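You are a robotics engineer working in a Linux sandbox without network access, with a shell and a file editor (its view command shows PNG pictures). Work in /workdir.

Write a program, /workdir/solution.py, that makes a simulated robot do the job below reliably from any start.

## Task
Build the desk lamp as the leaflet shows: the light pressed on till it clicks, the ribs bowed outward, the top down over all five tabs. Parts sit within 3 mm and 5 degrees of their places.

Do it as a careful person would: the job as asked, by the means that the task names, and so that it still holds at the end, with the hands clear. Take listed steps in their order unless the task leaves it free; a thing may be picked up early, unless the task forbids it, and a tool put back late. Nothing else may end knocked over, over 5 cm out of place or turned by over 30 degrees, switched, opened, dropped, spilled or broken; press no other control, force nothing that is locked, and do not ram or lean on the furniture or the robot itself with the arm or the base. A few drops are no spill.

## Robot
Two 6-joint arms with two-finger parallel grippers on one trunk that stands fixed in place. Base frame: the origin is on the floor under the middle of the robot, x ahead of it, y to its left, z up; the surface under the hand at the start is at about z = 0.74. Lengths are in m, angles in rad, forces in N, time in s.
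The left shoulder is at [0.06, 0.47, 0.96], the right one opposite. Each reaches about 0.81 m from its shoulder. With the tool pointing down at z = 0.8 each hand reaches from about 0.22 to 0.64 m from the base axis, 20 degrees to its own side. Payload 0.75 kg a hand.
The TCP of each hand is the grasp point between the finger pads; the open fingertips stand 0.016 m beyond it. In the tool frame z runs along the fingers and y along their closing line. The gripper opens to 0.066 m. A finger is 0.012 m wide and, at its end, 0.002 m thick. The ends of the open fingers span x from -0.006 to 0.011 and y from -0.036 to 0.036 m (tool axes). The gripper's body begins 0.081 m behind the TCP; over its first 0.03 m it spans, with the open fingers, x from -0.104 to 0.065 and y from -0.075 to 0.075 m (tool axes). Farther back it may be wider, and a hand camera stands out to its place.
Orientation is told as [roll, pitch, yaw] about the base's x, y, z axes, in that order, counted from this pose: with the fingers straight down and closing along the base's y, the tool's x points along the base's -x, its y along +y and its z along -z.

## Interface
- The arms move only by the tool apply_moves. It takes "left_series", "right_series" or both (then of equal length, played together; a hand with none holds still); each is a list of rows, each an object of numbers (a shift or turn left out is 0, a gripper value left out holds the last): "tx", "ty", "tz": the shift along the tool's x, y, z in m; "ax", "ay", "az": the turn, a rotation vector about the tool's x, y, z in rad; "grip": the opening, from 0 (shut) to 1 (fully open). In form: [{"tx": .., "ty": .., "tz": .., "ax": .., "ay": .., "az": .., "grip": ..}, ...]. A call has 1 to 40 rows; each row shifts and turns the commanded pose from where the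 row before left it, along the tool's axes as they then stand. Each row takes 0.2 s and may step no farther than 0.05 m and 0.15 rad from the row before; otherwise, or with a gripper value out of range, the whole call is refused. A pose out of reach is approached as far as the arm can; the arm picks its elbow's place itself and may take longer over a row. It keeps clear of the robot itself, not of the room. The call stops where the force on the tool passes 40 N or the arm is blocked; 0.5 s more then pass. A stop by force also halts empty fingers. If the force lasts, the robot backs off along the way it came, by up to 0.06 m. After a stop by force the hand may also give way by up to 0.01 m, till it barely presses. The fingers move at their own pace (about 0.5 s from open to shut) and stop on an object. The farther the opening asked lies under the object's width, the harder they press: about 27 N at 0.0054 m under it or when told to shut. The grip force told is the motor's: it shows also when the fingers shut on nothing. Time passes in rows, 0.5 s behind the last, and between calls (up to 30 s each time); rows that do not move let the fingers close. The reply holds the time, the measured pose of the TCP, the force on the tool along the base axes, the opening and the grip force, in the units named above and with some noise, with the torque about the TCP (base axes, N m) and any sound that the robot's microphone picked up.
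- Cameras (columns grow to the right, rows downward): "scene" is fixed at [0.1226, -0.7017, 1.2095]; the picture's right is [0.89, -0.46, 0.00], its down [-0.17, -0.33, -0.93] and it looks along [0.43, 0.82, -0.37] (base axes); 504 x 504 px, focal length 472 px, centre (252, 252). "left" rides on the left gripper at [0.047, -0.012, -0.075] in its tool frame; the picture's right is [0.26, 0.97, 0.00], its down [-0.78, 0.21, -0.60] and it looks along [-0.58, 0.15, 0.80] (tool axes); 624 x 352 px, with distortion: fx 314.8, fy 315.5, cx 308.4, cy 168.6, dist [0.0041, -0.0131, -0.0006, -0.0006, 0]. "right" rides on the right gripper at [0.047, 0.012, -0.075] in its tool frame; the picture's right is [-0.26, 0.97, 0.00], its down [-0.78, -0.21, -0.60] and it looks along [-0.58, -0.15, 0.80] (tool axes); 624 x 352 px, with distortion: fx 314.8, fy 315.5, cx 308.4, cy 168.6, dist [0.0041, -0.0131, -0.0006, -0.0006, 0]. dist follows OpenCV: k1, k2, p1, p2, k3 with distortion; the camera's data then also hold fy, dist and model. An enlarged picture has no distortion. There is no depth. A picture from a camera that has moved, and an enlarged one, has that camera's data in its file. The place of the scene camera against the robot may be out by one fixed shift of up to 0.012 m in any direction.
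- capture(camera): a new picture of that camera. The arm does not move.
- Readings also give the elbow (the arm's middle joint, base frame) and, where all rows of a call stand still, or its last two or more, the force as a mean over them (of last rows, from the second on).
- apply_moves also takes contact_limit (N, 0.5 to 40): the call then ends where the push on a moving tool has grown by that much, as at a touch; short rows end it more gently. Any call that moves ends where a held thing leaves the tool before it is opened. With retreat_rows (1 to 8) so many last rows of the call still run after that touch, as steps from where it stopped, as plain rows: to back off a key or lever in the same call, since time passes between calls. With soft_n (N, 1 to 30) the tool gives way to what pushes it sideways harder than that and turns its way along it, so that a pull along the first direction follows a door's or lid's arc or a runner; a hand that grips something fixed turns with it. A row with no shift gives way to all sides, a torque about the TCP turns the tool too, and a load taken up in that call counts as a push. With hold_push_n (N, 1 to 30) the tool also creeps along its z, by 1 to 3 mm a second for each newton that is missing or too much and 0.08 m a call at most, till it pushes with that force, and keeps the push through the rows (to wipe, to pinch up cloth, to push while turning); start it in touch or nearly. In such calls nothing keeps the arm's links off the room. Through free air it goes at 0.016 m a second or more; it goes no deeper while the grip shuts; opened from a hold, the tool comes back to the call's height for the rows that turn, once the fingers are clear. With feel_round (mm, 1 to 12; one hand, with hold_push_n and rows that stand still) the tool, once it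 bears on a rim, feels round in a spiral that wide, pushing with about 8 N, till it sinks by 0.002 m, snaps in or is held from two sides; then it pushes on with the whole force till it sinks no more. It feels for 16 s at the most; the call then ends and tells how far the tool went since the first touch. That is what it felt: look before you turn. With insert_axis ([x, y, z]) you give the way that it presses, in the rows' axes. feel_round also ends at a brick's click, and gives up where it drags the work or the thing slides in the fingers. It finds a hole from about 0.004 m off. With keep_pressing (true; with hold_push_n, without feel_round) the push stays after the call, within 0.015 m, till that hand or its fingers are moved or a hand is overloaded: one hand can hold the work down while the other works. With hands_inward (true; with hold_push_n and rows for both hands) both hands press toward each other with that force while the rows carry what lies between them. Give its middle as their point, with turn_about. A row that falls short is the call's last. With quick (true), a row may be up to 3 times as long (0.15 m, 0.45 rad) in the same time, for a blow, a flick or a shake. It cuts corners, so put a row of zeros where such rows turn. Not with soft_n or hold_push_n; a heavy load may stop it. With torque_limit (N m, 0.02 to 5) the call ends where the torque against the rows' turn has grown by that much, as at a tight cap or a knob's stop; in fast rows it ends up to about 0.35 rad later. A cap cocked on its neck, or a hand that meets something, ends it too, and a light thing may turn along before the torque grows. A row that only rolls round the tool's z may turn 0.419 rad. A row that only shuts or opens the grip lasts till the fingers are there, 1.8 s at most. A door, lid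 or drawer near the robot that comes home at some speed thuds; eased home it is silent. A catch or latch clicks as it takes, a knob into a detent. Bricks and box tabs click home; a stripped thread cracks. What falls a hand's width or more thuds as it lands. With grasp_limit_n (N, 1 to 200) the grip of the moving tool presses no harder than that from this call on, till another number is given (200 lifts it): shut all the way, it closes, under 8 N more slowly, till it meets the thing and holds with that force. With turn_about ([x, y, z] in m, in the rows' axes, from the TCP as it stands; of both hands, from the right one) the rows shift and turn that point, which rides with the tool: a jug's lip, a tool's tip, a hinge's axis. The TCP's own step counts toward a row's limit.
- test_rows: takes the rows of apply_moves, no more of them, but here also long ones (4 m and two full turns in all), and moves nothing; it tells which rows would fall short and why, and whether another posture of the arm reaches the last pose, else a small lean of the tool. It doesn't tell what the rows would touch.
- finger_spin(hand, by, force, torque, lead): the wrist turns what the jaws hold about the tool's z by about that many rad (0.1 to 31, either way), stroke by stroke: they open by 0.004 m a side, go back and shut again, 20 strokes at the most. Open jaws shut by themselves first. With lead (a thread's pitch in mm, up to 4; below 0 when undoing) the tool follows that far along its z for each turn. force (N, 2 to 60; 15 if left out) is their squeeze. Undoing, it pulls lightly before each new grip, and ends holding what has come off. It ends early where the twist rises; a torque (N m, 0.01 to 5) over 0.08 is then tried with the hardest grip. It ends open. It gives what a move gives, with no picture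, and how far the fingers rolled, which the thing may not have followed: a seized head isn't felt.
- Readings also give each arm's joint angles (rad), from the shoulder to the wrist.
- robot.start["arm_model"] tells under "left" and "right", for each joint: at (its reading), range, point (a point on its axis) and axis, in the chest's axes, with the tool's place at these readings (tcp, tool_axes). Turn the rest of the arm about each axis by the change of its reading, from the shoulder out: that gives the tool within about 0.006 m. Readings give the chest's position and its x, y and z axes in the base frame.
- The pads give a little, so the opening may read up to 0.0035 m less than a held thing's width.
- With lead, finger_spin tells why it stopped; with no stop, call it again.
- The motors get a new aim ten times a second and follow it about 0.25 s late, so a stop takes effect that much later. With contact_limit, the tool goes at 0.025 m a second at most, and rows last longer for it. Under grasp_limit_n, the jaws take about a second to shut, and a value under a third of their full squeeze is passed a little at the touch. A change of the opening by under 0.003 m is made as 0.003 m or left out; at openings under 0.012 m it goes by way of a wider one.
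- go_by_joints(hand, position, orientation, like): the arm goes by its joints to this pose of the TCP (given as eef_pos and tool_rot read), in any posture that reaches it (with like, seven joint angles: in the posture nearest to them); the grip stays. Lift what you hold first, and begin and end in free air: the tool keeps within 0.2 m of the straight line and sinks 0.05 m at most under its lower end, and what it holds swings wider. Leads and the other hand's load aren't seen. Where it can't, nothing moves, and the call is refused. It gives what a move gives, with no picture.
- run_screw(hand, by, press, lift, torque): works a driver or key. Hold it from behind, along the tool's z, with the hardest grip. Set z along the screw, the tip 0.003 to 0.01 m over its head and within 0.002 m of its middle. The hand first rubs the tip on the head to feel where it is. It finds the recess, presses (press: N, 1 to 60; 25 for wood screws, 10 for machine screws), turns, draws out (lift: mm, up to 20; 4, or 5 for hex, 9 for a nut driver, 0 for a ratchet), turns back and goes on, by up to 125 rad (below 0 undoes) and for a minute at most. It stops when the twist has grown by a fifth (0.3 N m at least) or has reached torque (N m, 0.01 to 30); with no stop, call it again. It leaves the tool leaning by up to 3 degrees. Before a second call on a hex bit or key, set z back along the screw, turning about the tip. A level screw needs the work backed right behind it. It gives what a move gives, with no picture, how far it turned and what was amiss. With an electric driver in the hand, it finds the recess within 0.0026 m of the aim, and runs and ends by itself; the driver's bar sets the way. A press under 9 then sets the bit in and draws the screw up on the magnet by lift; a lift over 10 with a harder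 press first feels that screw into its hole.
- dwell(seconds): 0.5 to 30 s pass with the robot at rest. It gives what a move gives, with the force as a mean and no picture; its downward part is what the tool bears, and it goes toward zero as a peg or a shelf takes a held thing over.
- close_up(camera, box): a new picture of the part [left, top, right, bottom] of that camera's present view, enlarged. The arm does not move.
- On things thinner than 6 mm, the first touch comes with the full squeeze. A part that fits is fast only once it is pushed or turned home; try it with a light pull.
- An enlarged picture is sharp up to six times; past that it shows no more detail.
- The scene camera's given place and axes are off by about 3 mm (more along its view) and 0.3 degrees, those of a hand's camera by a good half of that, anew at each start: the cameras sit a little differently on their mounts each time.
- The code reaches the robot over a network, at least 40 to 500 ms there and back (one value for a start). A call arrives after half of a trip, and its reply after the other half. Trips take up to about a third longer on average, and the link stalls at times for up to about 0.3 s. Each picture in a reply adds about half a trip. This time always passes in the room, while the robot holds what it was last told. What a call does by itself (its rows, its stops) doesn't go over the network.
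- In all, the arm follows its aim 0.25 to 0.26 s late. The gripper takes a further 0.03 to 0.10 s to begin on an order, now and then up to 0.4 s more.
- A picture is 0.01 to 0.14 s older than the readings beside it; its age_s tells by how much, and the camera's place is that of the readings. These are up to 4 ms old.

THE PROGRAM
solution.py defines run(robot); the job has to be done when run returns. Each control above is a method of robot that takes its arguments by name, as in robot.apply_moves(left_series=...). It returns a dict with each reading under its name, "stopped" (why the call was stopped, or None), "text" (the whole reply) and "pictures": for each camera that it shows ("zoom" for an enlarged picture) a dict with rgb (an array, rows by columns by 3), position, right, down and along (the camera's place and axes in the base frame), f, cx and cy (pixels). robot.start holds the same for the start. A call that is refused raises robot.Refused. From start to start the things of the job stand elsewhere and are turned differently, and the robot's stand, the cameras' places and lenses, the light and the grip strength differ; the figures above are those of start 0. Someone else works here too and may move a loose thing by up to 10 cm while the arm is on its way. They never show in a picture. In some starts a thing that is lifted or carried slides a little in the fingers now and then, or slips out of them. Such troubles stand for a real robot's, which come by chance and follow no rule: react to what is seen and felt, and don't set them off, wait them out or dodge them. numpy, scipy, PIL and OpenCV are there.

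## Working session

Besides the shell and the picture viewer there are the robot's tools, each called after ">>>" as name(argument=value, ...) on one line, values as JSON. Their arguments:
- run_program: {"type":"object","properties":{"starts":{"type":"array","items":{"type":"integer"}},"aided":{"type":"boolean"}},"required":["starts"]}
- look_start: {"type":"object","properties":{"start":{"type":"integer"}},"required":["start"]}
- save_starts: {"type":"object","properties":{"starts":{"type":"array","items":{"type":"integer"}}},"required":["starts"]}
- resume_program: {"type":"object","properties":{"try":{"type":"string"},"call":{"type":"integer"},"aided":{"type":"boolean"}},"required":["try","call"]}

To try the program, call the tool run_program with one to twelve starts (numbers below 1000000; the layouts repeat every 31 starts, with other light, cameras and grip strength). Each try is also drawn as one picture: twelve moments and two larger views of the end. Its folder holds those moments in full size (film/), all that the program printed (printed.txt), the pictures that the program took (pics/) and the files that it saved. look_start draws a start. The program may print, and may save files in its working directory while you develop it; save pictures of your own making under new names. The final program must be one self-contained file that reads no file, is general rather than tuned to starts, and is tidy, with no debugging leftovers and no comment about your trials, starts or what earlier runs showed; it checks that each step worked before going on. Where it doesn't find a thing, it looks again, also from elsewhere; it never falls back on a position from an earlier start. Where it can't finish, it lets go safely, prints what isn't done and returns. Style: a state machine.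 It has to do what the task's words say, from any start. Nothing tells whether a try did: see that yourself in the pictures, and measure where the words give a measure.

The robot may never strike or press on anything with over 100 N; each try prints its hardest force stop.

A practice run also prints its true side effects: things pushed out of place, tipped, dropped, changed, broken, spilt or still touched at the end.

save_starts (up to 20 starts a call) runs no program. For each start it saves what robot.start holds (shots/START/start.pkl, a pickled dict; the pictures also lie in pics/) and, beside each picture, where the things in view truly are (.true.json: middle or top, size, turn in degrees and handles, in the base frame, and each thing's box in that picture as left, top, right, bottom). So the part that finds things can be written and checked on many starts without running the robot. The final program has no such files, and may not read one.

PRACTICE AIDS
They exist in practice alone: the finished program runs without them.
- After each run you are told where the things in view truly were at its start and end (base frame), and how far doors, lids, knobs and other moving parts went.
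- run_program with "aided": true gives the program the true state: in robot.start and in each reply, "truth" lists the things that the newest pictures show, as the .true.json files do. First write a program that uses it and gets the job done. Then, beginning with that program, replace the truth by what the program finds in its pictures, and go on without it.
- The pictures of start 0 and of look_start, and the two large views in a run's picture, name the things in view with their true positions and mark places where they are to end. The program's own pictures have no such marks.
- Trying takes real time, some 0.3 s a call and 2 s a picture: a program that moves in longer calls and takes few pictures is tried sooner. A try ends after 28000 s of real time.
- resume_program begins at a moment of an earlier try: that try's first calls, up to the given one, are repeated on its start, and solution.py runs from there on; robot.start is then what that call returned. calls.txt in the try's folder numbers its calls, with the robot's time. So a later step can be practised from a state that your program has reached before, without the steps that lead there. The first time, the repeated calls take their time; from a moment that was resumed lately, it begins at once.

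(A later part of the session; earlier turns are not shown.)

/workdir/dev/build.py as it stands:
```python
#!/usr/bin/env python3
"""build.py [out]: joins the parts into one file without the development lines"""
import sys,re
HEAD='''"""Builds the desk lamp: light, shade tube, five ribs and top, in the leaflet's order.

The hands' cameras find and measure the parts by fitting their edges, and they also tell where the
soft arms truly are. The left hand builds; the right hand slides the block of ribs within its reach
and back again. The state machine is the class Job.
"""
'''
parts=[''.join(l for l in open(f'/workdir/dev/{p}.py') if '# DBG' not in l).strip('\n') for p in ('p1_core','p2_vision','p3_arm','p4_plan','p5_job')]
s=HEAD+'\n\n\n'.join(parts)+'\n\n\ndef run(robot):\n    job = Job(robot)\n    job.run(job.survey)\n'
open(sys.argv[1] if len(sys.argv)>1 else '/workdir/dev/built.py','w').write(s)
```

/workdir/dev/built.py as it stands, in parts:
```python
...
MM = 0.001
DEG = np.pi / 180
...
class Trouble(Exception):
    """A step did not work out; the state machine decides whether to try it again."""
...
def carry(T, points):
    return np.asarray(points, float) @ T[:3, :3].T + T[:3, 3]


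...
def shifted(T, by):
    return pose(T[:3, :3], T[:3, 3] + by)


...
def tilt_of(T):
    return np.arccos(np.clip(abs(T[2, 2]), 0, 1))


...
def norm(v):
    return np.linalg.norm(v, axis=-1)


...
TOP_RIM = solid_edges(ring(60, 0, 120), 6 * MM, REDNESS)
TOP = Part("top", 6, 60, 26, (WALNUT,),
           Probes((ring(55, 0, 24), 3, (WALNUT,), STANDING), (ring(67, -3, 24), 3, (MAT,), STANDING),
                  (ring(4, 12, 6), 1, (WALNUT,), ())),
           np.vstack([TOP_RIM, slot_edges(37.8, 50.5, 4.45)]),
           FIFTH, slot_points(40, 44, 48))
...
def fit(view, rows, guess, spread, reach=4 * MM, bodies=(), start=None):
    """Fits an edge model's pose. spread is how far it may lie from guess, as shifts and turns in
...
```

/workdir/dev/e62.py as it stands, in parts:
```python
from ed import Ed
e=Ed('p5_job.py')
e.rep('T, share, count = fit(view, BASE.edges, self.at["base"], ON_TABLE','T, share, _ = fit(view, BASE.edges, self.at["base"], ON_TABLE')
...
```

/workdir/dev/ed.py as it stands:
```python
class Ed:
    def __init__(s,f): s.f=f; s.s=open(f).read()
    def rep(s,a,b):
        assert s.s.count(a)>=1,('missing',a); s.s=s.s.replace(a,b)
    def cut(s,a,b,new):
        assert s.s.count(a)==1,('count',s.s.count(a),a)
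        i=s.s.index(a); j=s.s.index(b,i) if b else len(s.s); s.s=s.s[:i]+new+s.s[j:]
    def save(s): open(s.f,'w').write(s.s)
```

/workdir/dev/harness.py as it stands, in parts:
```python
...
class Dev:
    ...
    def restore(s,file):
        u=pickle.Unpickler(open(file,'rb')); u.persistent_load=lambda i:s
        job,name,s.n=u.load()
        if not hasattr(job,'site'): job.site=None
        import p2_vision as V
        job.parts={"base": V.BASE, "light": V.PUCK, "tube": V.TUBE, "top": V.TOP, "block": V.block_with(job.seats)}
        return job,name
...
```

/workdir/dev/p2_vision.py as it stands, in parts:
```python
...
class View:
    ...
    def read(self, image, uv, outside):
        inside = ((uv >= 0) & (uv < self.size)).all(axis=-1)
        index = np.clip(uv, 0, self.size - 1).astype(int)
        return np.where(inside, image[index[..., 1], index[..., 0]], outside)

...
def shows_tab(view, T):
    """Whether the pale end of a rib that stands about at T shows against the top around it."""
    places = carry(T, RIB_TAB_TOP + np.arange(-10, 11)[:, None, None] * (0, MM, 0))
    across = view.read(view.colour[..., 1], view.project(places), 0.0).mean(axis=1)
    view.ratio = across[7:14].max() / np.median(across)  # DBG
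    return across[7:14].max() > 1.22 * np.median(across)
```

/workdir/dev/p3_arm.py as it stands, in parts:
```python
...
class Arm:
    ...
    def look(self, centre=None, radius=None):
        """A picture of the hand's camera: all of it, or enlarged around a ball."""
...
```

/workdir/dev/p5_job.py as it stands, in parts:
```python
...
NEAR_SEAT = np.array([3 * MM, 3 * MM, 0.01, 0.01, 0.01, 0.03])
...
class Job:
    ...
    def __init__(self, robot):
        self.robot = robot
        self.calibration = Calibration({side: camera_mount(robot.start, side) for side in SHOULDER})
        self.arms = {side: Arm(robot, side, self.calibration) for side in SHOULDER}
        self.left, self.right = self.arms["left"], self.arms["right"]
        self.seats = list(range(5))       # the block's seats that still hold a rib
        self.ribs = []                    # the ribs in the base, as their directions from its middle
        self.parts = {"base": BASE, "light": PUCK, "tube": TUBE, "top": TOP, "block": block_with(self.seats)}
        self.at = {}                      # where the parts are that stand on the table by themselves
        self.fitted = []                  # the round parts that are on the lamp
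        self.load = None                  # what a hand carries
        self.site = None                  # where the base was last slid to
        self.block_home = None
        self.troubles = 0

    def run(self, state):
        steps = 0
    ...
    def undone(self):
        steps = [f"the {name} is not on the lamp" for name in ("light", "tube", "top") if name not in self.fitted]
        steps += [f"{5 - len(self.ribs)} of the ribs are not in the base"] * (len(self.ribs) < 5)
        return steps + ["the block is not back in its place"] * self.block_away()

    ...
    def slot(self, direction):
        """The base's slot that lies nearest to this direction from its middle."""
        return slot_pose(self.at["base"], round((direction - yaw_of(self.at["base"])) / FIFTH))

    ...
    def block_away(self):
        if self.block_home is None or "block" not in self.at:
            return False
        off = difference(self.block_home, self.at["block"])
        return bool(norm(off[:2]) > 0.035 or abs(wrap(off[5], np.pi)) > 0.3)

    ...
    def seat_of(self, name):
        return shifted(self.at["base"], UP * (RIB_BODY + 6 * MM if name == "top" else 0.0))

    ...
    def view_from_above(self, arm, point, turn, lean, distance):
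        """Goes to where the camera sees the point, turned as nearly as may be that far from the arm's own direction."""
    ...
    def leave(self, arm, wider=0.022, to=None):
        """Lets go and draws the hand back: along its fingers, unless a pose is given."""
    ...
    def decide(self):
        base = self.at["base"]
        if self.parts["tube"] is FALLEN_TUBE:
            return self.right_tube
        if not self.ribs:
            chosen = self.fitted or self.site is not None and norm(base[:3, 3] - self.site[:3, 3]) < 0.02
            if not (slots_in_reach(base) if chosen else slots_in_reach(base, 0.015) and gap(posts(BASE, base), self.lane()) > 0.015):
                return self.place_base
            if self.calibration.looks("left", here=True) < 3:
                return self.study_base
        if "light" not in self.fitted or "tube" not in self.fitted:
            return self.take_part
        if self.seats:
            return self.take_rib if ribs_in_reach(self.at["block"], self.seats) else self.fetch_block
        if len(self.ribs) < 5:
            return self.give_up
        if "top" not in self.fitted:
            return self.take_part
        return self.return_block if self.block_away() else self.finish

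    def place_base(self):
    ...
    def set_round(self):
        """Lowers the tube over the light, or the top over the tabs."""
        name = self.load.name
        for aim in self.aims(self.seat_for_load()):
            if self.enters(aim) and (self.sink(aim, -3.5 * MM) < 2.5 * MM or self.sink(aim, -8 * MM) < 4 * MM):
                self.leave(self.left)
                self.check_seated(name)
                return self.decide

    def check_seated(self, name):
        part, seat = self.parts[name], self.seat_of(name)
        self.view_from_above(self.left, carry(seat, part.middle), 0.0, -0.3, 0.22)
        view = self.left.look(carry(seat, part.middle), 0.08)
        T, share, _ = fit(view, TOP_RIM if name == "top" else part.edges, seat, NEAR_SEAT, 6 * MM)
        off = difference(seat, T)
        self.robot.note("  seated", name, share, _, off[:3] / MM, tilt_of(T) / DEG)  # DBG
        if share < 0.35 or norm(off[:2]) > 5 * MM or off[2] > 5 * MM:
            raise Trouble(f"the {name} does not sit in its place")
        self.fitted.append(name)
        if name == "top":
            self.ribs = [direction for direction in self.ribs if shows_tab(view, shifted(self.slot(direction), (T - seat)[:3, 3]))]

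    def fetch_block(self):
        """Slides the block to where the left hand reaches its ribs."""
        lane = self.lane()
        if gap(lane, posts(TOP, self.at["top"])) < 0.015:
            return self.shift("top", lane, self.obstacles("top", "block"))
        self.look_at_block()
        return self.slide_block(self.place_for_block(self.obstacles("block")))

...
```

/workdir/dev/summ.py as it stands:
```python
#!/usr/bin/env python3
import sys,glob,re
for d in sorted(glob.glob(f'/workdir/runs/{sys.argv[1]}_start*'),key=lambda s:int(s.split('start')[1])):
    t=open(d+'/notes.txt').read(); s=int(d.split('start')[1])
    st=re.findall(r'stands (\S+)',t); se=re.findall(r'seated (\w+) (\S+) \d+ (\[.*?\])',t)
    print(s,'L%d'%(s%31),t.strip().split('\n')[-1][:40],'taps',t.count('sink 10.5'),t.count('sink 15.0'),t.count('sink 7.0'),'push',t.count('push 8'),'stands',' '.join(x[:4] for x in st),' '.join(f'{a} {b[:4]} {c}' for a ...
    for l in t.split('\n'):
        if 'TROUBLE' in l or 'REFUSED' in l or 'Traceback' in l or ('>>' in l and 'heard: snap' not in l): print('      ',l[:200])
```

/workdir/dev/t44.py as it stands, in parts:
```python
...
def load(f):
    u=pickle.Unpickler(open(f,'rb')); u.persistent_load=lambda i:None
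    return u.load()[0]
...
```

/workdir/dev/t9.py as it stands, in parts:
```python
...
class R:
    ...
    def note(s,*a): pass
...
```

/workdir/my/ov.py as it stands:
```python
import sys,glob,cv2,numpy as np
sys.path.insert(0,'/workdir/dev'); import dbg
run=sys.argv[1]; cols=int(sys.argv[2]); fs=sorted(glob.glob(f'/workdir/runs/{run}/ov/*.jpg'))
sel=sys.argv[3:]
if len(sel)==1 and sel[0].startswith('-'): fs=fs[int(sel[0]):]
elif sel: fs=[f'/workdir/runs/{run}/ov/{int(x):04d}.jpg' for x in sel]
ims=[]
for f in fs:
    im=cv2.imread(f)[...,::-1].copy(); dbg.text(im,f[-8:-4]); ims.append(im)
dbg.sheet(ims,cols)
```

```bash
cd /workdir/runs; head -42 057_start82/notes.txt | grep -v "settle\|sight" | cut -c1-140; echo; grep -B14 -A12 "not where" 048_start50/notes.txt | grep -v settle | cut -c1-140
```

```text
0|0 == survey real 0
14|17   spotted base 1.000 [615.0 94.0 765.0]
41|63   spotted block 0.580 [419.5 2.8 760.0]
41|63   spotted light 1.000 [392.3 227.5 740.0]
41|63   spotted top 1.000 [381.6 342.0 746.0]
41|63   spotted tube 0.882 [556.4 443.9 768.0]
44|86   tube True (0.9097222222222222, 131)
44|86 == decide real 136
44|86 == place_base real 136
44|86   shift top left [330.0 350.0 746.0] (0, 0.0)
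48|90   measure top 1.000 [0.93 0.94] 190 d [-1.26 -1.03 -0.94] tilt 0.086
54|102   measure top 0.643 [0.97 0.98] 97 d [-0.48 -0.04 -0.16] tilt 0.050
55|105   at grasp [2.5 -0.0 1.4] [0.16 0.31 -0.19]
56|106   gripped top 32.2 29.5
57|106   measure top 0.554 [0.95 0.96] 80 d [-0.13 0.00 0.19] tilt 0.208
57|106   in hand top [0.4 0.1 18.4]
57|106   bring at 0.786
63|119 == decide real 173
63|119 == place_base real 173
68|126   measure base 1.000 [0.92 0.93] 199 d [-0.39 0.07 -0.89] tilt 0.067
74|138   measure base 0.393 [0.84] 125 d [-0.47 -0.00 1.05] tilt 0.071
75|141   at grasp [-0.8 -1.4 -1.7] [0.12 0.03 -0.16]
76|142   gripped base 15.3 30.1
77|142   measure base 0.357 [0.83] 136 d [-0.09 -0.51 1.06] tilt 0.086
77|142   in hand base [5.0 0.1 20.3]
78|148   slid [-8.5 1.7 -1.0] 15.6
79|150   slid [2.0 -0.4 -0.7] 15.6
83|157 == decide real 225
83|157 == study_base real 225

320|516   held coarse 0.535 0.503 76 [0.4 0.1 5.9 0.2 -8.6 0.3]
321|516   held 0.915 107 [1.0 -0.0 5.9 -6.3 -13.1 -0.7] tilt 1.070 []
321|516   slot 1.000 78 [0.2 -0.1 0.0 0.0 0.1 -2.3]
325|524   sink 10.5 [-0.1 -0.9 9.7] [-0.23 0.04 -0.08] [0.2 -0.4 -1.8]
326|526   sink 6.5 [0.0 -0.6 6.7] [-0.03 0.02 -0.08] [0.2 0.5 -1.9]
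327|528   sink -3.0 [-0.54 0.31 -0.91] [0.21 0.10 0.24] [-0.70 1.40 1.00]
332|534   stands 0.891 205 [0.2 0.0 -2.3] [0.05 -0.24 0.28]
332|534 == decide real 872
332|534 == take_rib real 872
335|538   measure block 0.809 [0.53 0.32] 132 d [-5.4 -1.1 -6.7] tilt 0.115
340|545   rib 0.000 0 [0.00 0.00 0.00] [0.00 0.00 0.00]
340|545 !! TROUBLE take_rib the rib is not where it was
340|545 == recover real 886
346|553 == survey real 893
360|567   spotted tube 0.500 [398.7 217.4 765.0]
362|570   lamp 0.391 0.943 83 [-0.64 -0.12 0.07 -0.94 -0.59 0.88]
362|570   spotted block 0.756 [406.7 49.3 760.0]
362|570   spotted top 0.964 [456.6 361.9 746.0]
362|570 == decide real 933
362|570 == take_rib real 933
364|580   measure block 0.796 [0.29 0.28] 72 d [1.6 -0.0 6.5] tilt 0.860
369|587   rib 0.613 46 [-0.7 1.8 -1.5] [4.0 0.7 -0.2]
```

```bash
cd /workdir/runs; grep "measure block\| rib \|TROUBLE\|== take_rib" 048_start50/notes.txt | cut -c1-140; python3 /workdir/my/ov.py 048_start50 2 335 340 364 369
```

```text
185|286   measure block 0.809 [0.65 0.65] 381 d [0.45 -0.31 0.94] tilt 0.770
188|294   measure block 0.582 [0.69 0.70] 70 d [0.2 -1.7 1.8] tilt 0.303
190|296   measure block 0.573 [0.73 0.74] 70 d [0.0 0.0 2.2] tilt 0.255
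192|299   measure block 0.577 [0.76 0.73] 73 d [0.3 0.1 2.4] tilt 0.252
202|316   measure block 0.570 [0.68 0.71] 70 d [0.3 -2.2 -0.5] tilt 0.370
202|316 == take_rib real 531
206|325   measure block 0.700 [0.55 0.64] 300 d [0.6 3.9 0.4] tilt 0.563
211|334   rib 0.863 63 [0.73 -0.72 -0.63] [-0.44 0.00 0.32]
240|383 == take_rib real 640
243|388   measure block 0.757 [0.69 0.69] 310 d [-0.47 0.18 0.47] tilt 0.491
249|397   rib 0.776 66 [0.18 -0.90 -0.76] [-0.40 0.04 0.26]
271|434 == take_rib real 717
274|438   measure block 0.787 [0.44 0.43] 165 d [0.19 0.52 -0.10] tilt 0.742
279|445   rib 0.726 53 [2.1 -0.7 -0.6] [-0.32 0.06 -0.20]
301|482 == take_rib real 796
304|486   measure block 0.810 [0.51 0.51] 175 d [1.9 0.3 -6.8] tilt 0.233
310|496   rib 0.744 58 [1.24 0.89 1.20] [-0.07 -0.24 -0.65]
332|534 == take_rib real 872
335|538   measure block 0.809 [0.53 0.32] 132 d [-5.4 -1.1 -6.7] tilt 0.115
340|545   rib 0.000 0 [0.00 0.00 0.00] [0.00 0.00 0.00]
340|545 !! TROUBLE take_rib the rib is not where it was
362|570 == take_rib real 933
364|580   measure block 0.796 [0.29 0.28] 72 d [1.6 -0.0 6.5] tilt 0.860
369|587   rib 0.613 46 [-0.7 1.8 -1.5] [4.0 0.7 -0.2]
423|674   measure block 0.940 [0.93 0.93] 163 d [-3.7 -0.5 1.8] tilt 0.035
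426|681   measure block 0.795 [0.97 0.96] 167 d [1.6 -4.8 -0.1] tilt 0.244
428|683   measure block 0.833 [0.98 0.99] 178 d [0.53 0.02 0.34] tilt 0.128
430|685   measure block 0.857 [0.96 0.98] 187 d [0.25 0.12 0.74] tilt 0.086
440|703   measure block 0.821 [0.94 0.95] 164 d [-0.5 0.3 2.6] tilt 0.150
```

View /workdir/my/m1.png

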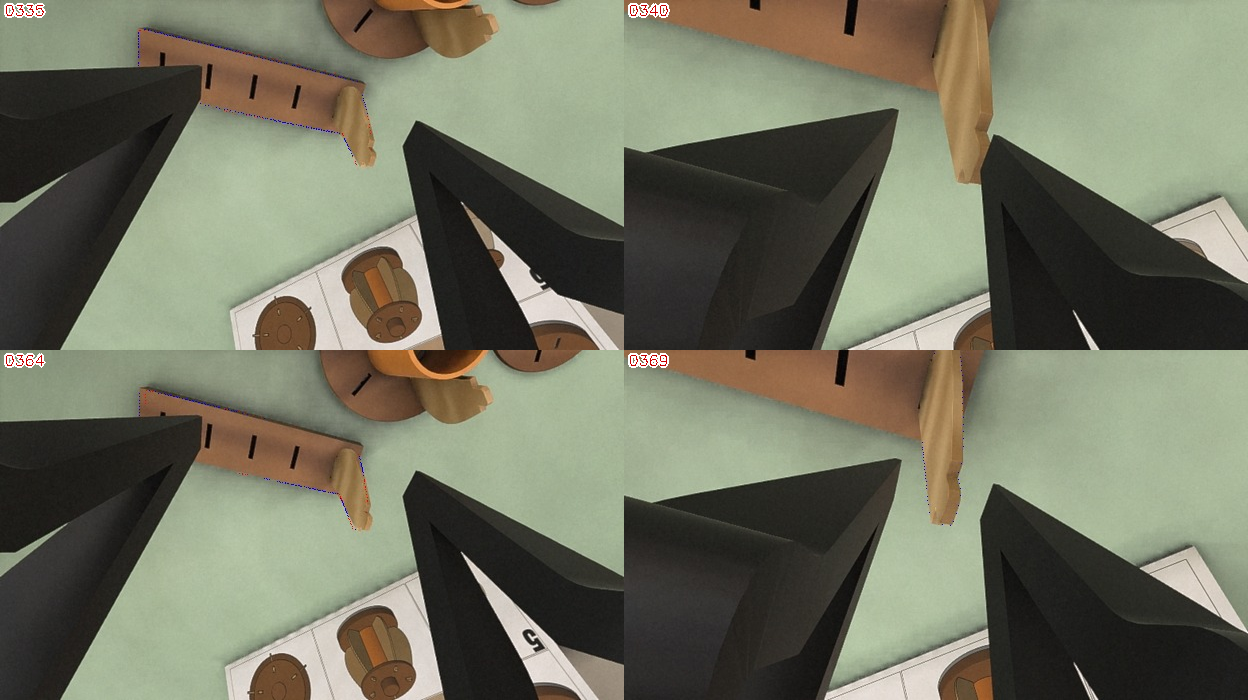

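```bash
cd /workdir/dev; cat > e63.py <<'E'
from ed import Ed
e=Ed('p5_job.py')
e.cut('    def check_seated(self, name):','    def fetch_block(self):','''    def check_seated(self, name):
        """Looks, if need be from several sides, whether the tube or the top is down, the top over all the tabs."""
        part, seat = self.parts[name], self.seat_of(name)
        unseen = self.ribs if name == "top" else []
        for turn in (0.0, 0.7, -0.7):
            self.view_from_above(self.left, carry(seat, part.middle), turn, -0.3, 0.22)
            view = self.left.look(carry(seat, part.middle), 0.08)
            T, share, _ = fit(view, TOP_RIM if name == "top" else part.edges, seat, NEAR_SEAT, 6 * MM)
            off = T[:3, 3] - seat[:3, 3]
            self.robot.note("  seated", name, share, _, off / MM, tilt_of(T) / DEG)  # DBG
            if share > 0.35 and norm(off[:2]) < 5 * MM and off[2] < 4 * MM and tilt_of(T) < 4 * DEG:
                unseen = [direction for direction in unseen if not shows_tab(view, shifted(self.slot(direction), off))]
                if not unseen:
                    return
        self.faults.append(f"the {name} does not sit as it should")

''')
e.rep('''                self.leave(self.left)
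                self.check_seated(name)
''','''                self.fitted.append(name)
                self.leave(self.left)
                self.check_seated(name)
''')
e.rep('''        self.block_home = None
        self.troubles = 0
''','''        self.block_home = None
        self.faults = []                  # what a check found amiss that cannot be mended
        self.troubles = 0
''')
e.rep('''        return steps + ["the block is not back in its place"] * self.block_away()''','''        return steps + self.faults + ["the block is not back in its place"] * self.block_away()''')
e.rep('''        if len(self.ribs) < 5:
            return self.give_up
        if "top" not in self.fitted:
            return self.take_part
''','''        if len(self.ribs) == 5 and "top" not in self.fitted:
            return self.take_part
''')
e.save()
E
grep -h "seated" /workdir/runs/05[37]*/notes.txt | awk '{print $3, $NF}' | sort -k2 -n | tail -4; grep -h "seated tube" /workdir/runs/04[7-9]*/notes.txt /workdir/runs/05*/notes.txt | sed 's/.*\[//; s/\]//' | awk '{print $3}' | sort -n | sed -n '1p;$p'
```

```text
top 0.640
top 0.640
top 0.666
top 0.691
0.31
1.6
```

```bash
cd /workdir/dev; cat > e64.py <<'E'
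from ed import Ed
e=Ed('p5_job.py')
e.cut('    def check_seated(self, name):','    def fetch_block(self):','''    def check_seated(self):
        """Looks, if need be from several sides, whether the tube or the top is down, the top over all the tabs."""
        part, seat = self.parts[self.unchecked], self.seat_of(self.unchecked)
        unseen = self.ribs if part is TOP else []
        for turn in (0.0, 0.7, -0.7):
            self.view_from_above(self.left, carry(seat, part.middle), turn, -0.3, 0.22)
            view = self.left.look(carry(seat, part.middle), 0.08)
            T, share, _ = fit(view, TOP_RIM if part is TOP else part.edges, seat, NEAR_SEAT, 6 * MM)
            off = T[:3, 3] - seat[:3, 3]
            self.robot.note("  seated", part.name, share, _, off / MM, tilt_of(T) / DEG)  # DBG
            if share > 0.35 and norm(off[:2]) < 5 * MM and off[2] < 4 * MM and tilt_of(T) < 4 * DEG:
                unseen = [direction for direction in unseen if not shows_tab(view, shifted(self.slot(direction), off))]
                if not unseen:
                    self.unchecked = None
                    return self.decide
        raise Trouble(f"the {part.name} does not sit as it should")

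''')
e.rep('''                self.leave(self.left)
                self.check_seated(name)
                return self.decide
''','''                self.unchecked = name
                self.leave(self.left)
                return self.check_seated
''')
e.rep('''        self.faults = []                  # what a check found amiss that cannot be mended
''','')
e.rep('''        self.load = None                  # what a hand carries
''','''        self.unchecked = None             # the last of them, till it has been seen to sit in its place
        self.load = None                  # what a hand carries
''')
e.rep('''        return steps + self.faults + ["the block''','''        steps += [f"the {self.unchecked} was not seen to sit in its place"] * bool(self.unchecked)
        return steps + ["the block''')
e.rep('''        if self.seats:
            return self.take_rib if''','''        if self.unchecked == "tube":
            return self.check_seated
        if self.seats:
            return self.take_rib if''')
e.rep('''        return self.return_block if self.block_away() else self.finish
''','''        if self.block_away():
            return self.return_block
        return self.check_seated if self.unchecked else self.finish
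''')
e.save()
e=Ed('harness.py')
e.rep("        if not hasattr(job,'site'): job.site=None\n","        if not hasattr(job,'unchecked'): job.unchecked=None\n")
e.save()
E
python3 e64.py; ./build.py; python3 lint.py; sed -n '/def decide/,/def place_base/p' p5_job.py
```

```text
137 6 1865
    def decide(self):
        base = self.at["base"]
        if self.parts["tube"] is FALLEN_TUBE:
            return self.right_tube
        if not self.ribs:
            chosen = self.fitted or self.site is not None and norm(base[:3, 3] - self.site[:3, 3]) < 0.02
            if not (slots_in_reach(base) if chosen else slots_in_reach(base, 0.015) and gap(posts(BASE, base), self.lane()) > 0.015):
                return self.place_base
            if self.calibration.looks("left", here=True) < 3:
                return self.study_base
        if "light" not in self.fitted or "tube" not in self.fitted:
            return self.take_part
        if self.seats:
            return self.take_rib if ribs_in_reach(self.at["block"], self.seats) else self.fetch_block
        if len(self.ribs) < 5:
            return self.give_up
        if "top" not in self.fitted:
            return self.take_part
        return self.return_block if self.block_away() else self.finish

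    def place_base(self):Traceback (most recent call last):
  File "/workdir/dev/e64.py", line 28, in <module>
    e.rep('''        self.faults = []                  # what a check found amiss that cannot be mended
    ~~~~~^^^^^^^^^^^^^^^^^^^^^^^^^^^^^^^^^^^^^^^^^^^^^^^^^^^^^^^^^^^^^^^^^^^^^^^^^^^^^^^^^^^^^^^^^^^^^^
    ''','')
    ^^^^^^^
  File "/workdir/dev/ed.py", line 4, in rep
    assert s.s.count(a)>=1,('missing',a); s.s=s.s.replace(a,b)
           ^^^^^^^^^^^^^^^
AssertionError: ('missing', '        self.faults = []                  # what a check found amiss that cannot be mended\n')
```

```bash
cd /workdir/dev; python3 e63.py && python3 e64.py; ./build.py; python3 lint.py; sed -n '/def decide/,/def place_base/p;/def set_round/,/def fetch_block/p' p5_job.py
```

```text
137 5 1874
    def decide(self):
        base = self.at["base"]
        if self.parts["tube"] is FALLEN_TUBE:
            return self.right_tube
        if not self.ribs:
            chosen = self.fitted or self.site is not None and norm(base[:3, 3] - self.site[:3, 3]) < 0.02
            if not (slots_in_reach(base) if chosen else slots_in_reach(base, 0.015) and gap(posts(BASE, base), self.lane()) > 0.015):
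                return self.place_base
            if self.calibration.looks("left", here=True) < 3:
                return self.study_base
        if "light" not in self.fitted or "tube" not in self.fitted:
            return self.take_part
        if self.unchecked == "tube":
            return self.check_seated
        if self.seats:
            return self.take_rib if ribs_in_reach(self.at["block"], self.seats) else self.fetch_block
        if len(self.ribs) == 5 and "top" not in self.fitted:
            return self.take_part
        if self.block_away():
            return self.return_block
        return self.check_seated if self.unchecked else self.finish

    def place_base(self):
    def set_round(self):
        """Lowers the tube over the light, or the top over the tabs."""
        name = self.load.name
        for aim in self.aims(self.seat_for_load()):
            if self.enters(aim) and (self.sink(aim, -3.5 * MM) < 2.5 * MM or self.sink(aim, -8 * MM) < 4 * MM):
                self.fitted.append(name)
                self.unchecked = name
                self.leave(self.left)
                return self.check_seated

    def check_seated(self):
        """Looks, if need be from several sides, whether the tube or the top is down, the top over all the tabs."""
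        part, seat = self.parts[self.unchecked], self.seat_of(self.unchecked)
        unseen = self.ribs if part is TOP else []
        for turn in (0.0, 0.7, -0.7):
            self.view_from_above(self.left, carry(seat, part.middle), turn, -0.3, 0.22)
            view = self.left.look(carry(seat, part.middle), 0.08)
            T, share, _ = fit(view, TOP_RIM if part is TOP else part.edges, seat, NEAR_SEAT, 6 * MM)
            off = T[:3, 3] - seat[:3, 3]
            self.robot.note("  seated", part.name, share, _, off / MM, tilt_of(T) / DEG)  # DBG
            if share > 0.35 and norm(off[:2]) < 5 * MM and off[2] < 4 * MM and tilt_of(T) < 4 * DEG:
                unseen = [direction for direction in unseen if not shows_tab(view, shifted(self.slot(direction), off))]
                if not unseen:
                    self.unchecked = None
                    return self.decide
        raise Trouble(f"the {part.name} does not sit as it should")

    def fetch_block(self):
```

>>> run_program(starts=[83,84,85,86,87,88,89,90,91,92,93,94])

```text
start 83: the program ran to its end; ended at 659 s after 414 calls; force stops 0; side effects: none; picture: runs/058_start83/film.png
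truly, at the start (base frame, m): lamp base middle [0.485, -0.008, 0.756], turned -93.0 degrees; shade tube middle [0.241, 0.079, 0.795], turned -14.0 degrees; plywood rib middle [0.613, -0.158, 0.816], turned 148.0 degrees; plywood rib middle [0.589, -0.197, 0.816], turned 148.0 degrees; plywood rib middle [0.564, -0.236, 0.816], turned 148.0 degrees; plywood rib middle [0.54, -0.275, 0.816], turned 148.0 degrees; plywood rib middle [0.515, -0.314, 0.816], turned 148.0 degrees; lamp top middle [0.51, 0.173, 0.753], turned 52.0 degrees; puck light middle [0.349, 0.329, 0.753], turned -135.0 degrees
truly, at the end (base frame, m): lamp base middle [0.306, 0.141, 0.756], turned -72.0 degrees; plywood rib middle [0.305, 0.086, 0.82], turned -90.0 degrees; plywood rib middle [0.254, 0.124, 0.82], turned -162.0 degrees; plywood rib middle [0.274, 0.185, 0.82], turned 126.0 degrees; plywood rib middle [0.358, 0.123, 0.82], turned -18.0 degrees; lamp top middle [0.306, 0.14, 0.892], turned 0.0 degrees; slotted block middle [0.568, -0.237, 0.75], turned -122.0 degrees
The lamp is built.

start 84: the program ran to its end; ended at 808 s after 510 calls; force stops 0; side effects: none; picture: runs/058_start84/film.png
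truly, at the start (base frame, m): lamp base middle [0.417, 0.066, 0.756], turned 82.0 degrees; shade tube middle [0.606, 0.067, 0.795], turned 0.0 degrees; plywood rib middle [0.455, -0.093, 0.816], turned 159.0 degrees; plywood rib middle [0.438, -0.135, 0.816], turned 159.0 degrees; plywood rib middle [0.421, -0.178, 0.816], turned 159.0 degrees; plywood rib middle [0.404, -0.221, 0.816], turned 159.0 degrees; plywood rib middle [0.387, -0.264, 0.816], turned 159.0 degrees; lamp top middle [0.353, 0.364, 0.753], turned 128.0 degrees; puck light middle [0.49, 0.194, 0.753], turned -93.0 degrees; slotted block middle [0.427, -0.181, 0.75], turned -111.0 degrees
truly, at the end (base frame, m): lamp base middle [0.463, 0.253, 0.756], turned 79.0 degrees; shade tube middle [0.463, 0.253, 0.82], turned -62.0 degrees; plywood rib middle [0.469, 0.198, 0.82], turned -83.0 degrees; plywood rib middle [0.413, 0.23, 0.82], turned -155.0 degrees; plywood rib middle [0.426, 0.293, 0.82], turned 133.0 degrees; plywood rib middle [0.49, 0.3, 0.82], turned 61.0 degrees; plywood rib middle [0.517, 0.241, 0.82], turned -11.0 degrees; lamp top middle [0.463, 0.252, 0.892], turned 151.0 degrees; slotted block middle [0.425, -0.17, 0.75], turned -111.0 degrees
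take_part: the tube is not where it was
The lamp is built.

start 85: the program ran to its end; ended at 723 s after 434 calls; force stops 0; side effects: none; picture: runs/058_start85/film.png
truly, at the start (base frame, m): lamp base middle [0.602, 0.19, 0.756], turned -25.0 degrees; shade tube middle [0.437, 0.103, 0.795], turned -126.0 degrees; plywood rib middle [0.375, -0.005, 0.816], turned 174.0 degrees; plywood rib middle [0.37, -0.051, 0.816], turned 174.0 degrees; plywood rib middle [0.366, -0.096, 0.816], turned 174.0 degrees; plywood rib middle [0.361, -0.142, 0.816], turned 174.0 degrees; plywood rib middle [0.356, -0.188, 0.816], turned 174.0 degrees; lamp top middle [0.574, 0.455, 0.753], turned -78.0 degrees; puck light middle [0.429, 0.32, 0.753], turned 146.0 degrees; slotted block middle [0.372, -0.097, 0.75], turned -96.0 degrees
truly, at the end (base frame, m): lamp base middle [0.447, 0.273, 0.756], turned -25.0 degrees; shade tube middle [0.447, 0.273, 0.82], turned -108.0 degrees; plywood rib middle [0.487, 0.235, 0.82], turned -43.0 degrees; plywood rib middle [0.424, 0.223, 0.82], turned -115.0 degrees; plywood rib middle [0.393, 0.28, 0.82], turned 173.0 degrees; plywood rib middle [0.437, 0.326, 0.82], turned 101.0 degrees; plywood rib middle [0.495, 0.299, 0.82], turned 29.0 degrees; lamp top middle [0.448, 0.272, 0.892], turned -169.0 degrees
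set_round: the left arm fell short: stopped in row 5 (left hand): the held thing left the tool; the commanded pose is now the measured one
The lamp is built.

start 86: the program ran to its end; ended at 788 s after 449 calls; force stops 0; side effects: none; picture: runs/058_start86/film.png
truly, at the start (base frame, m): lamp base middle [0.371, 0.072, 0.756], turned 165.0 degrees; shade tube middle [0.519, -0.102, 0.795], turned 162.0 degrees; plywood rib middle [0.375, -0.214, 0.816], turned -144.0 degrees; plywood rib middle [0.402, -0.251, 0.816], turned -144.0 degrees; plywood rib middle [0.429, -0.288, 0.816], turned -144.0 degrees; plywood rib middle [0.457, -0.325, 0.816], turned -144.0 degrees; plywood rib middle [0.484, -0.362, 0.816], turned -144.0 degrees; lamp top middle [0.364, 0.283, 0.753], turned 30.0 degrees; puck light middle [0.336, -0.097, 0.753], turned 62.0 degrees; slotted block middle [0.435, -0.284, 0.75], turned -54.0 degrees; leaflet middle [0.742, -0.003, 0.873], turned -107.0 degrees
truly, at the end (base frame, m): lamp base middle [0.416, 0.243, 0.756], turned 157.0 degrees; shade tube middle [0.416, 0.243, 0.82], turned -161.0 degrees; plywood rib middle [0.429, 0.19, 0.82], turned -76.0 degrees; plywood rib middle [0.369, 0.215, 0.82], turned -148.0 degrees; plywood rib middle [0.374, 0.279, 0.82], turned 139.0 degrees; plywood rib middle [0.437, 0.294, 0.82], turned 67.0 degrees; plywood rib middle [0.471, 0.239, 0.82], turned -4.0 degrees; lamp top middle [0.416, 0.244, 0.892], turned -58.0 degrees; slotted block middle [0.432, -0.282, 0.75], turned -53.0 degrees
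The lamp is built.

start 87: the program ran to its end; ended at 673 s after 393 calls; force stops 0; side effects: none; picture: runs/058_start87/film.png
truly, at the start (base frame, m): lamp base middle [0.342, 0.073, 0.756], turned 152.0 degrees; shade tube middle [0.551, 0.265, 0.795], turned 142.0 degrees; plywood rib middle [0.456, -0.076, 0.816], turned 156.0 degrees; plywood rib middle [0.437, -0.118, 0.816], turned 156.0 degrees; plywood rib middle [0.418, -0.16, 0.816], turned 156.0 degrees; plywood rib middle [0.399, -0.202, 0.816], turned 156.0 degrees; plywood rib middle [0.381, -0.244, 0.816], turned 156.0 degrees; lamp top middle [0.542, 0.451, 0.753], turned 98.0 degrees; puck light middle [0.55, -0.009, 0.753], turned 102.0 degrees; slotted block middle [0.425, -0.163, 0.75], turned -114.0 degrees
truly, at the end (base frame, m): lamp base middle [0.414, 0.28, 0.756], turned 158.0 degrees; shade tube middle [0.414, 0.28, 0.82], turned 138.0 degrees; plywood rib middle [0.427, 0.227, 0.82], turned -76.0 degrees; plywood rib middle [0.368, 0.25, 0.82], turned -148.0 degrees; plywood rib middle [0.372, 0.315, 0.82], turned 140.0 degrees; plywood rib middle [0.469, 0.276, 0.82], turned -4.0 degrees; lamp top middle [0.414, 0.28, 0.892], turned 14.0 degrees; slotted block middle [0.424, -0.159, 0.75], turned -115.0 degrees
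The lamp is built.

start 88: the program ran to its end; ended at 747 s after 416 calls; force stops 0; side effects: none; picture: runs/058_start88/film.png
truly, at the start (base frame, m): lamp base middle [0.439, 0.013, 0.756], turned 27.0 degrees; shade tube middle [0.632, 0.048, 0.795], turned 13.0 degrees; plywood rib middle [0.358, -0.155, 0.816], turned -153.0 degrees; plywood rib middle [0.379, -0.195, 0.816], turned -153.0 degrees; plywood rib middle [0.4, -0.236, 0.816], turned -153.0 degrees; plywood rib middle [0.421, -0.277, 0.816], turned -153.0 degrees; plywood rib middle [0.443, -0.318, 0.816], turned -153.0 degrees; lamp top middle [0.582, 0.348, 0.753], turned 113.0 degrees; puck light middle [0.629, 0.212, 0.753], turned -111.0 degrees; slotted block middle [0.406, -0.233, 0.75], turned -63.0 degrees
truly, at the end (base frame, m): lamp base middle [0.412, 0.248, 0.756], turned 25.0 degrees; shade tube middle [0.413, 0.247, 0.82], turned 17.0 degrees; plywood rib middle [0.436, 0.198, 0.82], turned -65.0 degrees; plywood rib middle [0.373, 0.21, 0.82], turned -137.0 degrees; plywood rib middle [0.364, 0.274, 0.82], turned 151.0 degrees; plywood rib middle [0.423, 0.301, 0.82], turned 79.0 degrees; plywood rib middle [0.467, 0.255, 0.82], turned 7.0 degrees; lamp top middle [0.412, 0.247, 0.892], turned 97.0 degrees; slotted block middle [0.402, -0.229, 0.75], turned -62.0 degrees
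The lamp is built.

start 89: the program ran to its end; ended at 686 s after 440 calls; force stops 0; side effects: none; picture: runs/058_start89/film.png
truly, at the start (base frame, m): lamp base middle [0.397, 0.013, 0.756], turned 154.0 degrees; shade tube middle [0.537, 0.057, 0.795], turned 90.0 degrees; plywood rib middle [0.53, -0.178, 0.816], turned 150.0 degrees; plywood rib middle [0.507, -0.218, 0.816], turned 150.0 degrees; plywood rib middle [0.485, -0.257, 0.816], turned 150.0 degrees; plywood rib middle [0.462, -0.297, 0.816], turned 150.0 degrees; plywood rib middle [0.439, -0.337, 0.816], turned 150.0 degrees; lamp top middle [0.581, 0.353, 0.753], turned -171.0 degrees; puck light middle [0.574, 0.146, 0.753], turned -128.0 degrees; slotted block middle [0.491, -0.261, 0.75], turned -120.0 degrees
truly, at the end (base frame, m): lamp base middle [0.312, 0.174, 0.756], turned 159.0 degrees; shade tube middle [0.312, 0.175, 0.82], turned 81.0 degrees; plywood rib middle [0.326, 0.122, 0.82], turned -75.0 degrees; plywood rib middle [0.266, 0.145, 0.82], turned -147.0 degrees; plywood rib middle [0.269, 0.209, 0.82], turned 141.0 degrees; plywood rib middle [0.332, 0.225, 0.82], turned 69.0 degrees; plywood rib middle [0.367, 0.171, 0.82], turned -3.0 degrees; lamp top middle [0.312, 0.174, 0.892], turned 159.0 degrees; slotted block middle [0.488, -0.256, 0.75], turned -119.0 degrees
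The lamp is built.

start 90: the program ran to its end; ended at 728 s after 391 calls; force stops 0; side effects: none; picture: runs/058_start90/film.png
truly, at the start (base frame, m): lamp base middle [0.536, 0.16, 0.756], turned 80.0 degrees; shade tube middle [0.562, 0.328, 0.795], turned -163.0 degrees; plywood rib middle [0.483, 0.002, 0.816], turned 173.0 degrees; plywood rib middle [0.478, -0.044, 0.816], turned 173.0 degrees; plywood rib middle [0.472, -0.09, 0.816], turned 173.0 degrees; plywood rib middle [0.467, -0.135, 0.816], turned 173.0 degrees; plywood rib middle [0.462, -0.181, 0.816], turned 173.0 degrees; lamp top middle [0.541, 0.484, 0.753], turned -114.0 degrees; puck light middle [0.313, 0.176, 0.753], turned 172.0 degrees; slotted block middle [0.479, -0.091, 0.75], turned -97.0 degrees
truly, at the end (base frame, m): lamp base middle [0.419, 0.298, 0.756], turned 80.0 degrees; shade tube middle [0.42, 0.298, 0.82], turned -155.0 degrees; plywood rib middle [0.427, 0.244, 0.82], turned -82.0 degrees; plywood rib middle [0.37, 0.274, 0.82], turned -154.0 degrees; plywood rib middle [0.382, 0.337, 0.82], turned 134.0 degrees; plywood rib middle [0.445, 0.346, 0.82], turned 62.0 degrees; plywood rib middle [0.474, 0.288, 0.82], turned -10.0 degrees; lamp top middle [0.42, 0.298, 0.892], turned 152.0 degrees
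The lamp is built.

start 91: the program ran to its end; ended at 780 s after 422 calls; force stops 0; side effects: none; picture: runs/058_start91/film.png
truly, at the start (base frame, m): lamp base middle [0.526, 0.155, 0.756], turned -110.0 degrees; shade tube middle [0.286, 0.254, 0.795], turned 75.0 degrees; plywood rib middle [0.381, -0.004, 0.816], turned -178.0 degrees; plywood rib middle [0.383, -0.05, 0.816], turned -178.0 degrees; plywood rib middle [0.385, -0.096, 0.816], turned -178.0 degrees; plywood rib middle [0.387, -0.142, 0.816], turned -178.0 degrees; plywood rib middle [0.389, -0.188, 0.816], turned -178.0 degrees; lamp top middle [0.471, 0.37, 0.753], turned -87.0 degrees; puck light middle [0.351, 0.079, 0.753], turned 168.0 degrees; slotted block middle [0.392, -0.096, 0.75], turned -88.0 degrees; leaflet middle [0.791, 0.129, 0.873], turned -87.0 degrees
truly, at the end (base frame, m): lamp base middle [0.418, 0.234, 0.756], turned -114.0 degrees; shade tube middle [0.418, 0.234, 0.82], turned 86.0 degrees; plywood rib middle [0.445, 0.187, 0.82], turned -60.0 degrees; plywood rib middle [0.381, 0.193, 0.82], turned -132.0 degrees; plywood rib middle [0.367, 0.256, 0.82], turned 156.0 degrees; plywood rib middle [0.424, 0.289, 0.82], turned 84.0 degrees; plywood rib middle [0.471, 0.246, 0.82], turned 12.0 degrees; lamp top middle [0.418, 0.234, 0.892], turned -114.0 degrees; puck light middle [0.418, 0.234, 0.778], turned 169.0 degrees
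The lamp is built.

start 92: the program ran to its end; ended at 697 s after 423 calls; force stops 0; side effects: none; picture: runs/058_start92/film.png
truly, at the start (base frame, m): lamp base middle [0.409, 0.266, 0.756], turned 90.0 degrees; shade tube middle [0.549, 0.186, 0.795], turned -28.0 degrees; plywood rib middle [0.476, -0.022, 0.816], turned 160.0 degrees; plywood rib middle [0.461, -0.065, 0.816], turned 160.0 degrees; plywood rib middle [0.445, -0.108, 0.816], turned 160.0 degrees; plywood rib middle [0.43, -0.152, 0.816], turned 160.0 degrees; plywood rib middle [0.415, -0.195, 0.816], turned 160.0 degrees; lamp top middle [0.546, 0.503, 0.753], turned 128.0 degrees; puck light middle [0.365, 0.059, 0.753], turned -165.0 degrees; slotted block middle [0.452, -0.111, 0.75], turned -110.0 degrees; leaflet middle [0.749, 0.236, 0.873], turned -89.0 degrees
truly, at the end (base frame, m): lamp base middle [0.431, 0.294, 0.756], turned 93.0 degrees; shade tube middle [0.431, 0.295, 0.82], turned -25.0 degrees; plywood rib middle [0.451, 0.243, 0.82], turned -70.0 degrees; plywood rib middle [0.389, 0.26, 0.82], turned -141.0 degrees; plywood rib middle [0.386, 0.325, 0.82], turned 146.0 degrees; plywood rib middle [0.446, 0.347, 0.82], turned 74.0 degrees; plywood rib middle [0.486, 0.297, 0.82], turned 3.0 degrees; lamp top middle [0.432, 0.295, 0.892], turned 20.0 degrees
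set_round: the left arm fell short: stopped in row 5 (left hand): the held thing left the tool; the commanded pose is now the measured one
The lamp is built.

start 93: the program ran to its end; ended at 792 s after 485 calls; force stops 0; side effects: none; picture: runs/058_start93/film.png
truly, at the start (base frame, m): lamp base middle [0.426, 0.095, 0.756], turned -87.0 degrees; shade tube middle [0.576, 0.069, 0.795], turned -148.0 degrees; plywood rib middle [0.513, -0.091, 0.816], turned 161.0 degrees; plywood rib middle [0.499, -0.135, 0.816], turned 161.0 degrees; plywood rib middle [0.484, -0.179, 0.816], turned 161.0 degrees; plywood rib middle [0.469, -0.222, 0.816], turned 161.0 degrees; plywood rib middle [0.455, -0.266, 0.816], turned 161.0 degrees; lamp top middle [0.641, 0.318, 0.753], turned 76.0 degrees; puck light middle [0.574, 0.173, 0.753], turned 45.0 degrees
truly, at the end (base frame, m): lamp base middle [0.431, 0.279, 0.756], turned -101.0 degrees; shade tube middle [0.431, 0.28, 0.82], turned -137.0 degrees; plywood rib middle [0.468, 0.239, 0.82], turned -48.0 degrees; plywood rib middle [0.404, 0.232, 0.82], turned -120.0 degrees; plywood rib middle [0.377, 0.291, 0.82], turned 168.0 degrees; plywood rib middle [0.425, 0.334, 0.82], turned 96.0 degrees; plywood rib middle [0.481, 0.302, 0.82], turned 25.0 degrees; lamp top middle [0.431, 0.28, 0.892], turned 114.0 degrees; slotted block middle [0.492, -0.176, 0.75], turned -108.0 degrees
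take_part: the top is not where it was
The lamp is built.

start 94: the program ran to its end; ended at 822 s after 503 calls; force stops 0; side effects: none; picture: runs/058_start94/film.png
truly, at the start (base frame, m): lamp base middle [0.53, 0.079, 0.756], turned -87.0 degrees; shade tube middle [0.36, 0.116, 0.795], turned -89.0 degrees; plywood rib middle [0.466, -0.159, 0.816], turned 168.0 degrees; plywood rib middle [0.456, -0.204, 0.816], turned 168.0 degrees; plywood rib middle [0.447, -0.25, 0.816], turned 168.0 degrees; plywood rib middle [0.437, -0.295, 0.816], turned 168.0 degrees; plywood rib middle [0.428, -0.34, 0.816], turned 168.0 degrees; lamp top middle [0.456, 0.291, 0.753], turned -80.0 degrees; puck light middle [0.587, -0.049, 0.753], turned -113.0 degrees; slotted block middle [0.453, -0.251, 0.75], turned -102.0 degrees
truly, at the end (base frame, m): lamp base middle [0.439, 0.276, 0.756], turned -115.0 degrees; shade tube middle [0.439, 0.275, 0.82], turned -67.0 degrees; plywood rib middle [0.465, 0.228, 0.82], turned -61.0 degrees; plywood rib middle [0.401, 0.235, 0.82], turned -133.0 degrees; plywood rib middle [0.389, 0.299, 0.82], turned 155.0 degrees; plywood rib middle [0.446, 0.33, 0.82], turned 83.0 degrees; plywood rib middle [0.493, 0.286, 0.82], turned 11.0 degrees; lamp top middle [0.439, 0.275, 0.892], turned -115.0 degrees; slotted block middle [0.452, -0.248, 0.75], turned -101.0 degrees
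take_part: the light is not where it was
The lamp is built.
```

```bash
cd /workdir/dev; ./summ.py 058
```

```text
83 L21 412|653 == finish real 867 taps 5 1 1 push 1 stands 0.84 0.85 0.76 0.77 0.84 tube 0.91 [0.82 0.05 1.25] top 0.73 [0.86 0.21 -0.93]
84 L22 508|803 == finish real 1029 taps 5 1 1 push 1 stands 0.81 0.86 0.81 0.66 0.79 tube 0.94 [-0.08 -0.30 1.12] top 0.90 [0.25 -0.63 -0.71]
       202|304 !! TROUBLE take_part the tube is not where it was
85 L23 432|717 == finish real 986 taps 6 1 1 push 1 stands 0.93 0.94 0.88 0.89 0.88 tube 0.93 [0.11 0.65 0.91] top 0.88 [1.05 -0.35 -1.19]
       362|609   >> stopped in row 5 (left hand): the held thing left the tool; the commanded pose is now the measured one | 
       362|609 !! TROUBLE set_round the left arm fell short: stopped in row 5 (left hand): the held thing left the tool; the commanded pose is now the measured one
86 L24 447|783 == finish real 992 taps 6 1 1 push 1 stands 0.90 0.92 0.92 0.89 0.91 tube 0.96 [0.47 -1.25 1.50] top 0.92 [0.61 0.00 -0.75]
87 L25 391|667 == finish real 889 taps 6 1 1 push 1 stands 0.89 0.95 0.91 0.86 0.84 tube 0.95 [-0.31 0.54 1.38] top 0.97 [0.70 -0.01 -0.67]
88 L26 414|741 == finish real 926 taps 5 1 1 push 1 stands 0.73 0.82 0.71 0.86 0.71 tube 0.93 [0.52 0.21 1.23] top 0.85 [0.50 -0.66 -0.94]
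89 L27 438|679 == finish real 890 taps 8 1 1 push 1 stands 0.88 0.94 0.88 0.91 0.93 tube 0.90 [0.38 0.28 1.09] top 0.78 [0.75 0.10 -1.16]
90 L28 389|722 == finish real 927 taps 7 1 1 push 1 stands 0.94 0.94 0.95 0.87 0.92 tube 0.95 [0.49 -0.27 0.95] top 0.90 [0.21 -0.20 -0.83]
91 L29 420|774 == finish real 996 taps 8 1 1 push 1 stands 0.76 0.85 0.76 0.85 0.86 tube 0.95 [0.66 0.34 1.26] top 0.86 [0.22 1.02 -0.77]
92 L30 421|692 == finish real 914 taps 6 1 1 push 1 stands 0.88 0.92 0.88 0.92 0.89 tube 0.91 [-0.32 0.57 1.08] top 0.95 [0.18 0.31 -0.91]
       125|194   >> stopped in row 5 (left hand): the held thing left the tool; the commanded pose is now the measured one | 
       125|194 !! TROUBLE set_round the left arm fell short: stopped in row 5 (left hand): the held thing left the tool; the commanded pose is now the measured one
93 L0 483|787 == finish real 1044 taps 10 1 1 push 1 stands 0.92 0.91 0.91 0.89 0.90 tube 0.95 [1.17 -0.30 1.32] top 0.85 [0.13 0.46 -1.15]
       412|680 !! TROUBLE take_part the top is not where it was
94 L1 501|817 == finish real 1063 taps 5 1 1 push 1 stands 0.83 0.87 0.71 0.82 0.84 tube 0.93 [-0.61 0.36 1.41] top 0.85 [-0.50 0.13 -1.18]
       164|260 !! TROUBLE take_part the light is not where it was
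```

```bash
cd /workdir/runs; for s in 83 87; do grep "seated top" 058_start$s/notes.txt; done; grep -B3 -A12 TROUBLE 058_start85/notes.txt | cut -c1-150; python3 - <<'E'
import cv2,numpy as np,re
ims=[]
for r in ('058_start83','058_start87','057_start70','053_start79'):
    t=open(f'/workdir/runs/{r}/notes.txt').read()
    n=int(re.findall(r'(\d+)\|\d+   seated top',t)[-1]); ims.append(np.load(f'/workdir/runs/{r}/ov/{n:04d}.npy')[...,::-1])
cv2.imwrite('/workdir/my/m2.png',np.vstack([np.hstack(ims[:2]),np.hstack(ims[2:])]))
E
```

```text
391|620   seated top 0.733 88 [0.86 0.21 -0.93] 0.728
370|633   seated top 0.975 117 [0.70 -0.01 -0.67] 0.396
361|607 == set_round real 833
361|607   bring at 0.947
362|609   >> stopped in row 5 (left hand): the held thing left the tool; the commanded pose is now the measured one | 
362|609 !! TROUBLE set_round the left arm fell short: stopped in row 5 (left hand): the held thing left the tool; the commanded pose is now the measur
362|609 == recover real 836
368|618 == survey real 843
382|633   spotted tube 0.516 [444.2 277.8 765.0]
384|635   lamp 0.391 0.910 61 [0.47 -0.27 -0.32 -0.02 -0.65 0.95]
384|635   spotted block 0.863 [333.3 62.0 760.0]
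384|635   spotted top 1.000 [568.5 465.0 746.0]
384|635 == decide real 876
384|635 == take_part real 876
388|644   measure top 1.000 [0.96 0.96] 194 d [-3.5 -2.3 0.7] tilt 0.075
393|654    settle left [0.72 -0.21 0.68] [0.18 0.03 0.01] trim [0.0 2.2 -2.8 0.0 0.0 0.0]
394|654   measure top 0.625 [0.94 0.94] 87 d [-1.33 -0.87 0.78] tilt 0.066
395|657   at grasp [-0.55 0.37 1.41] [-0.08 0.10 0.02]
```

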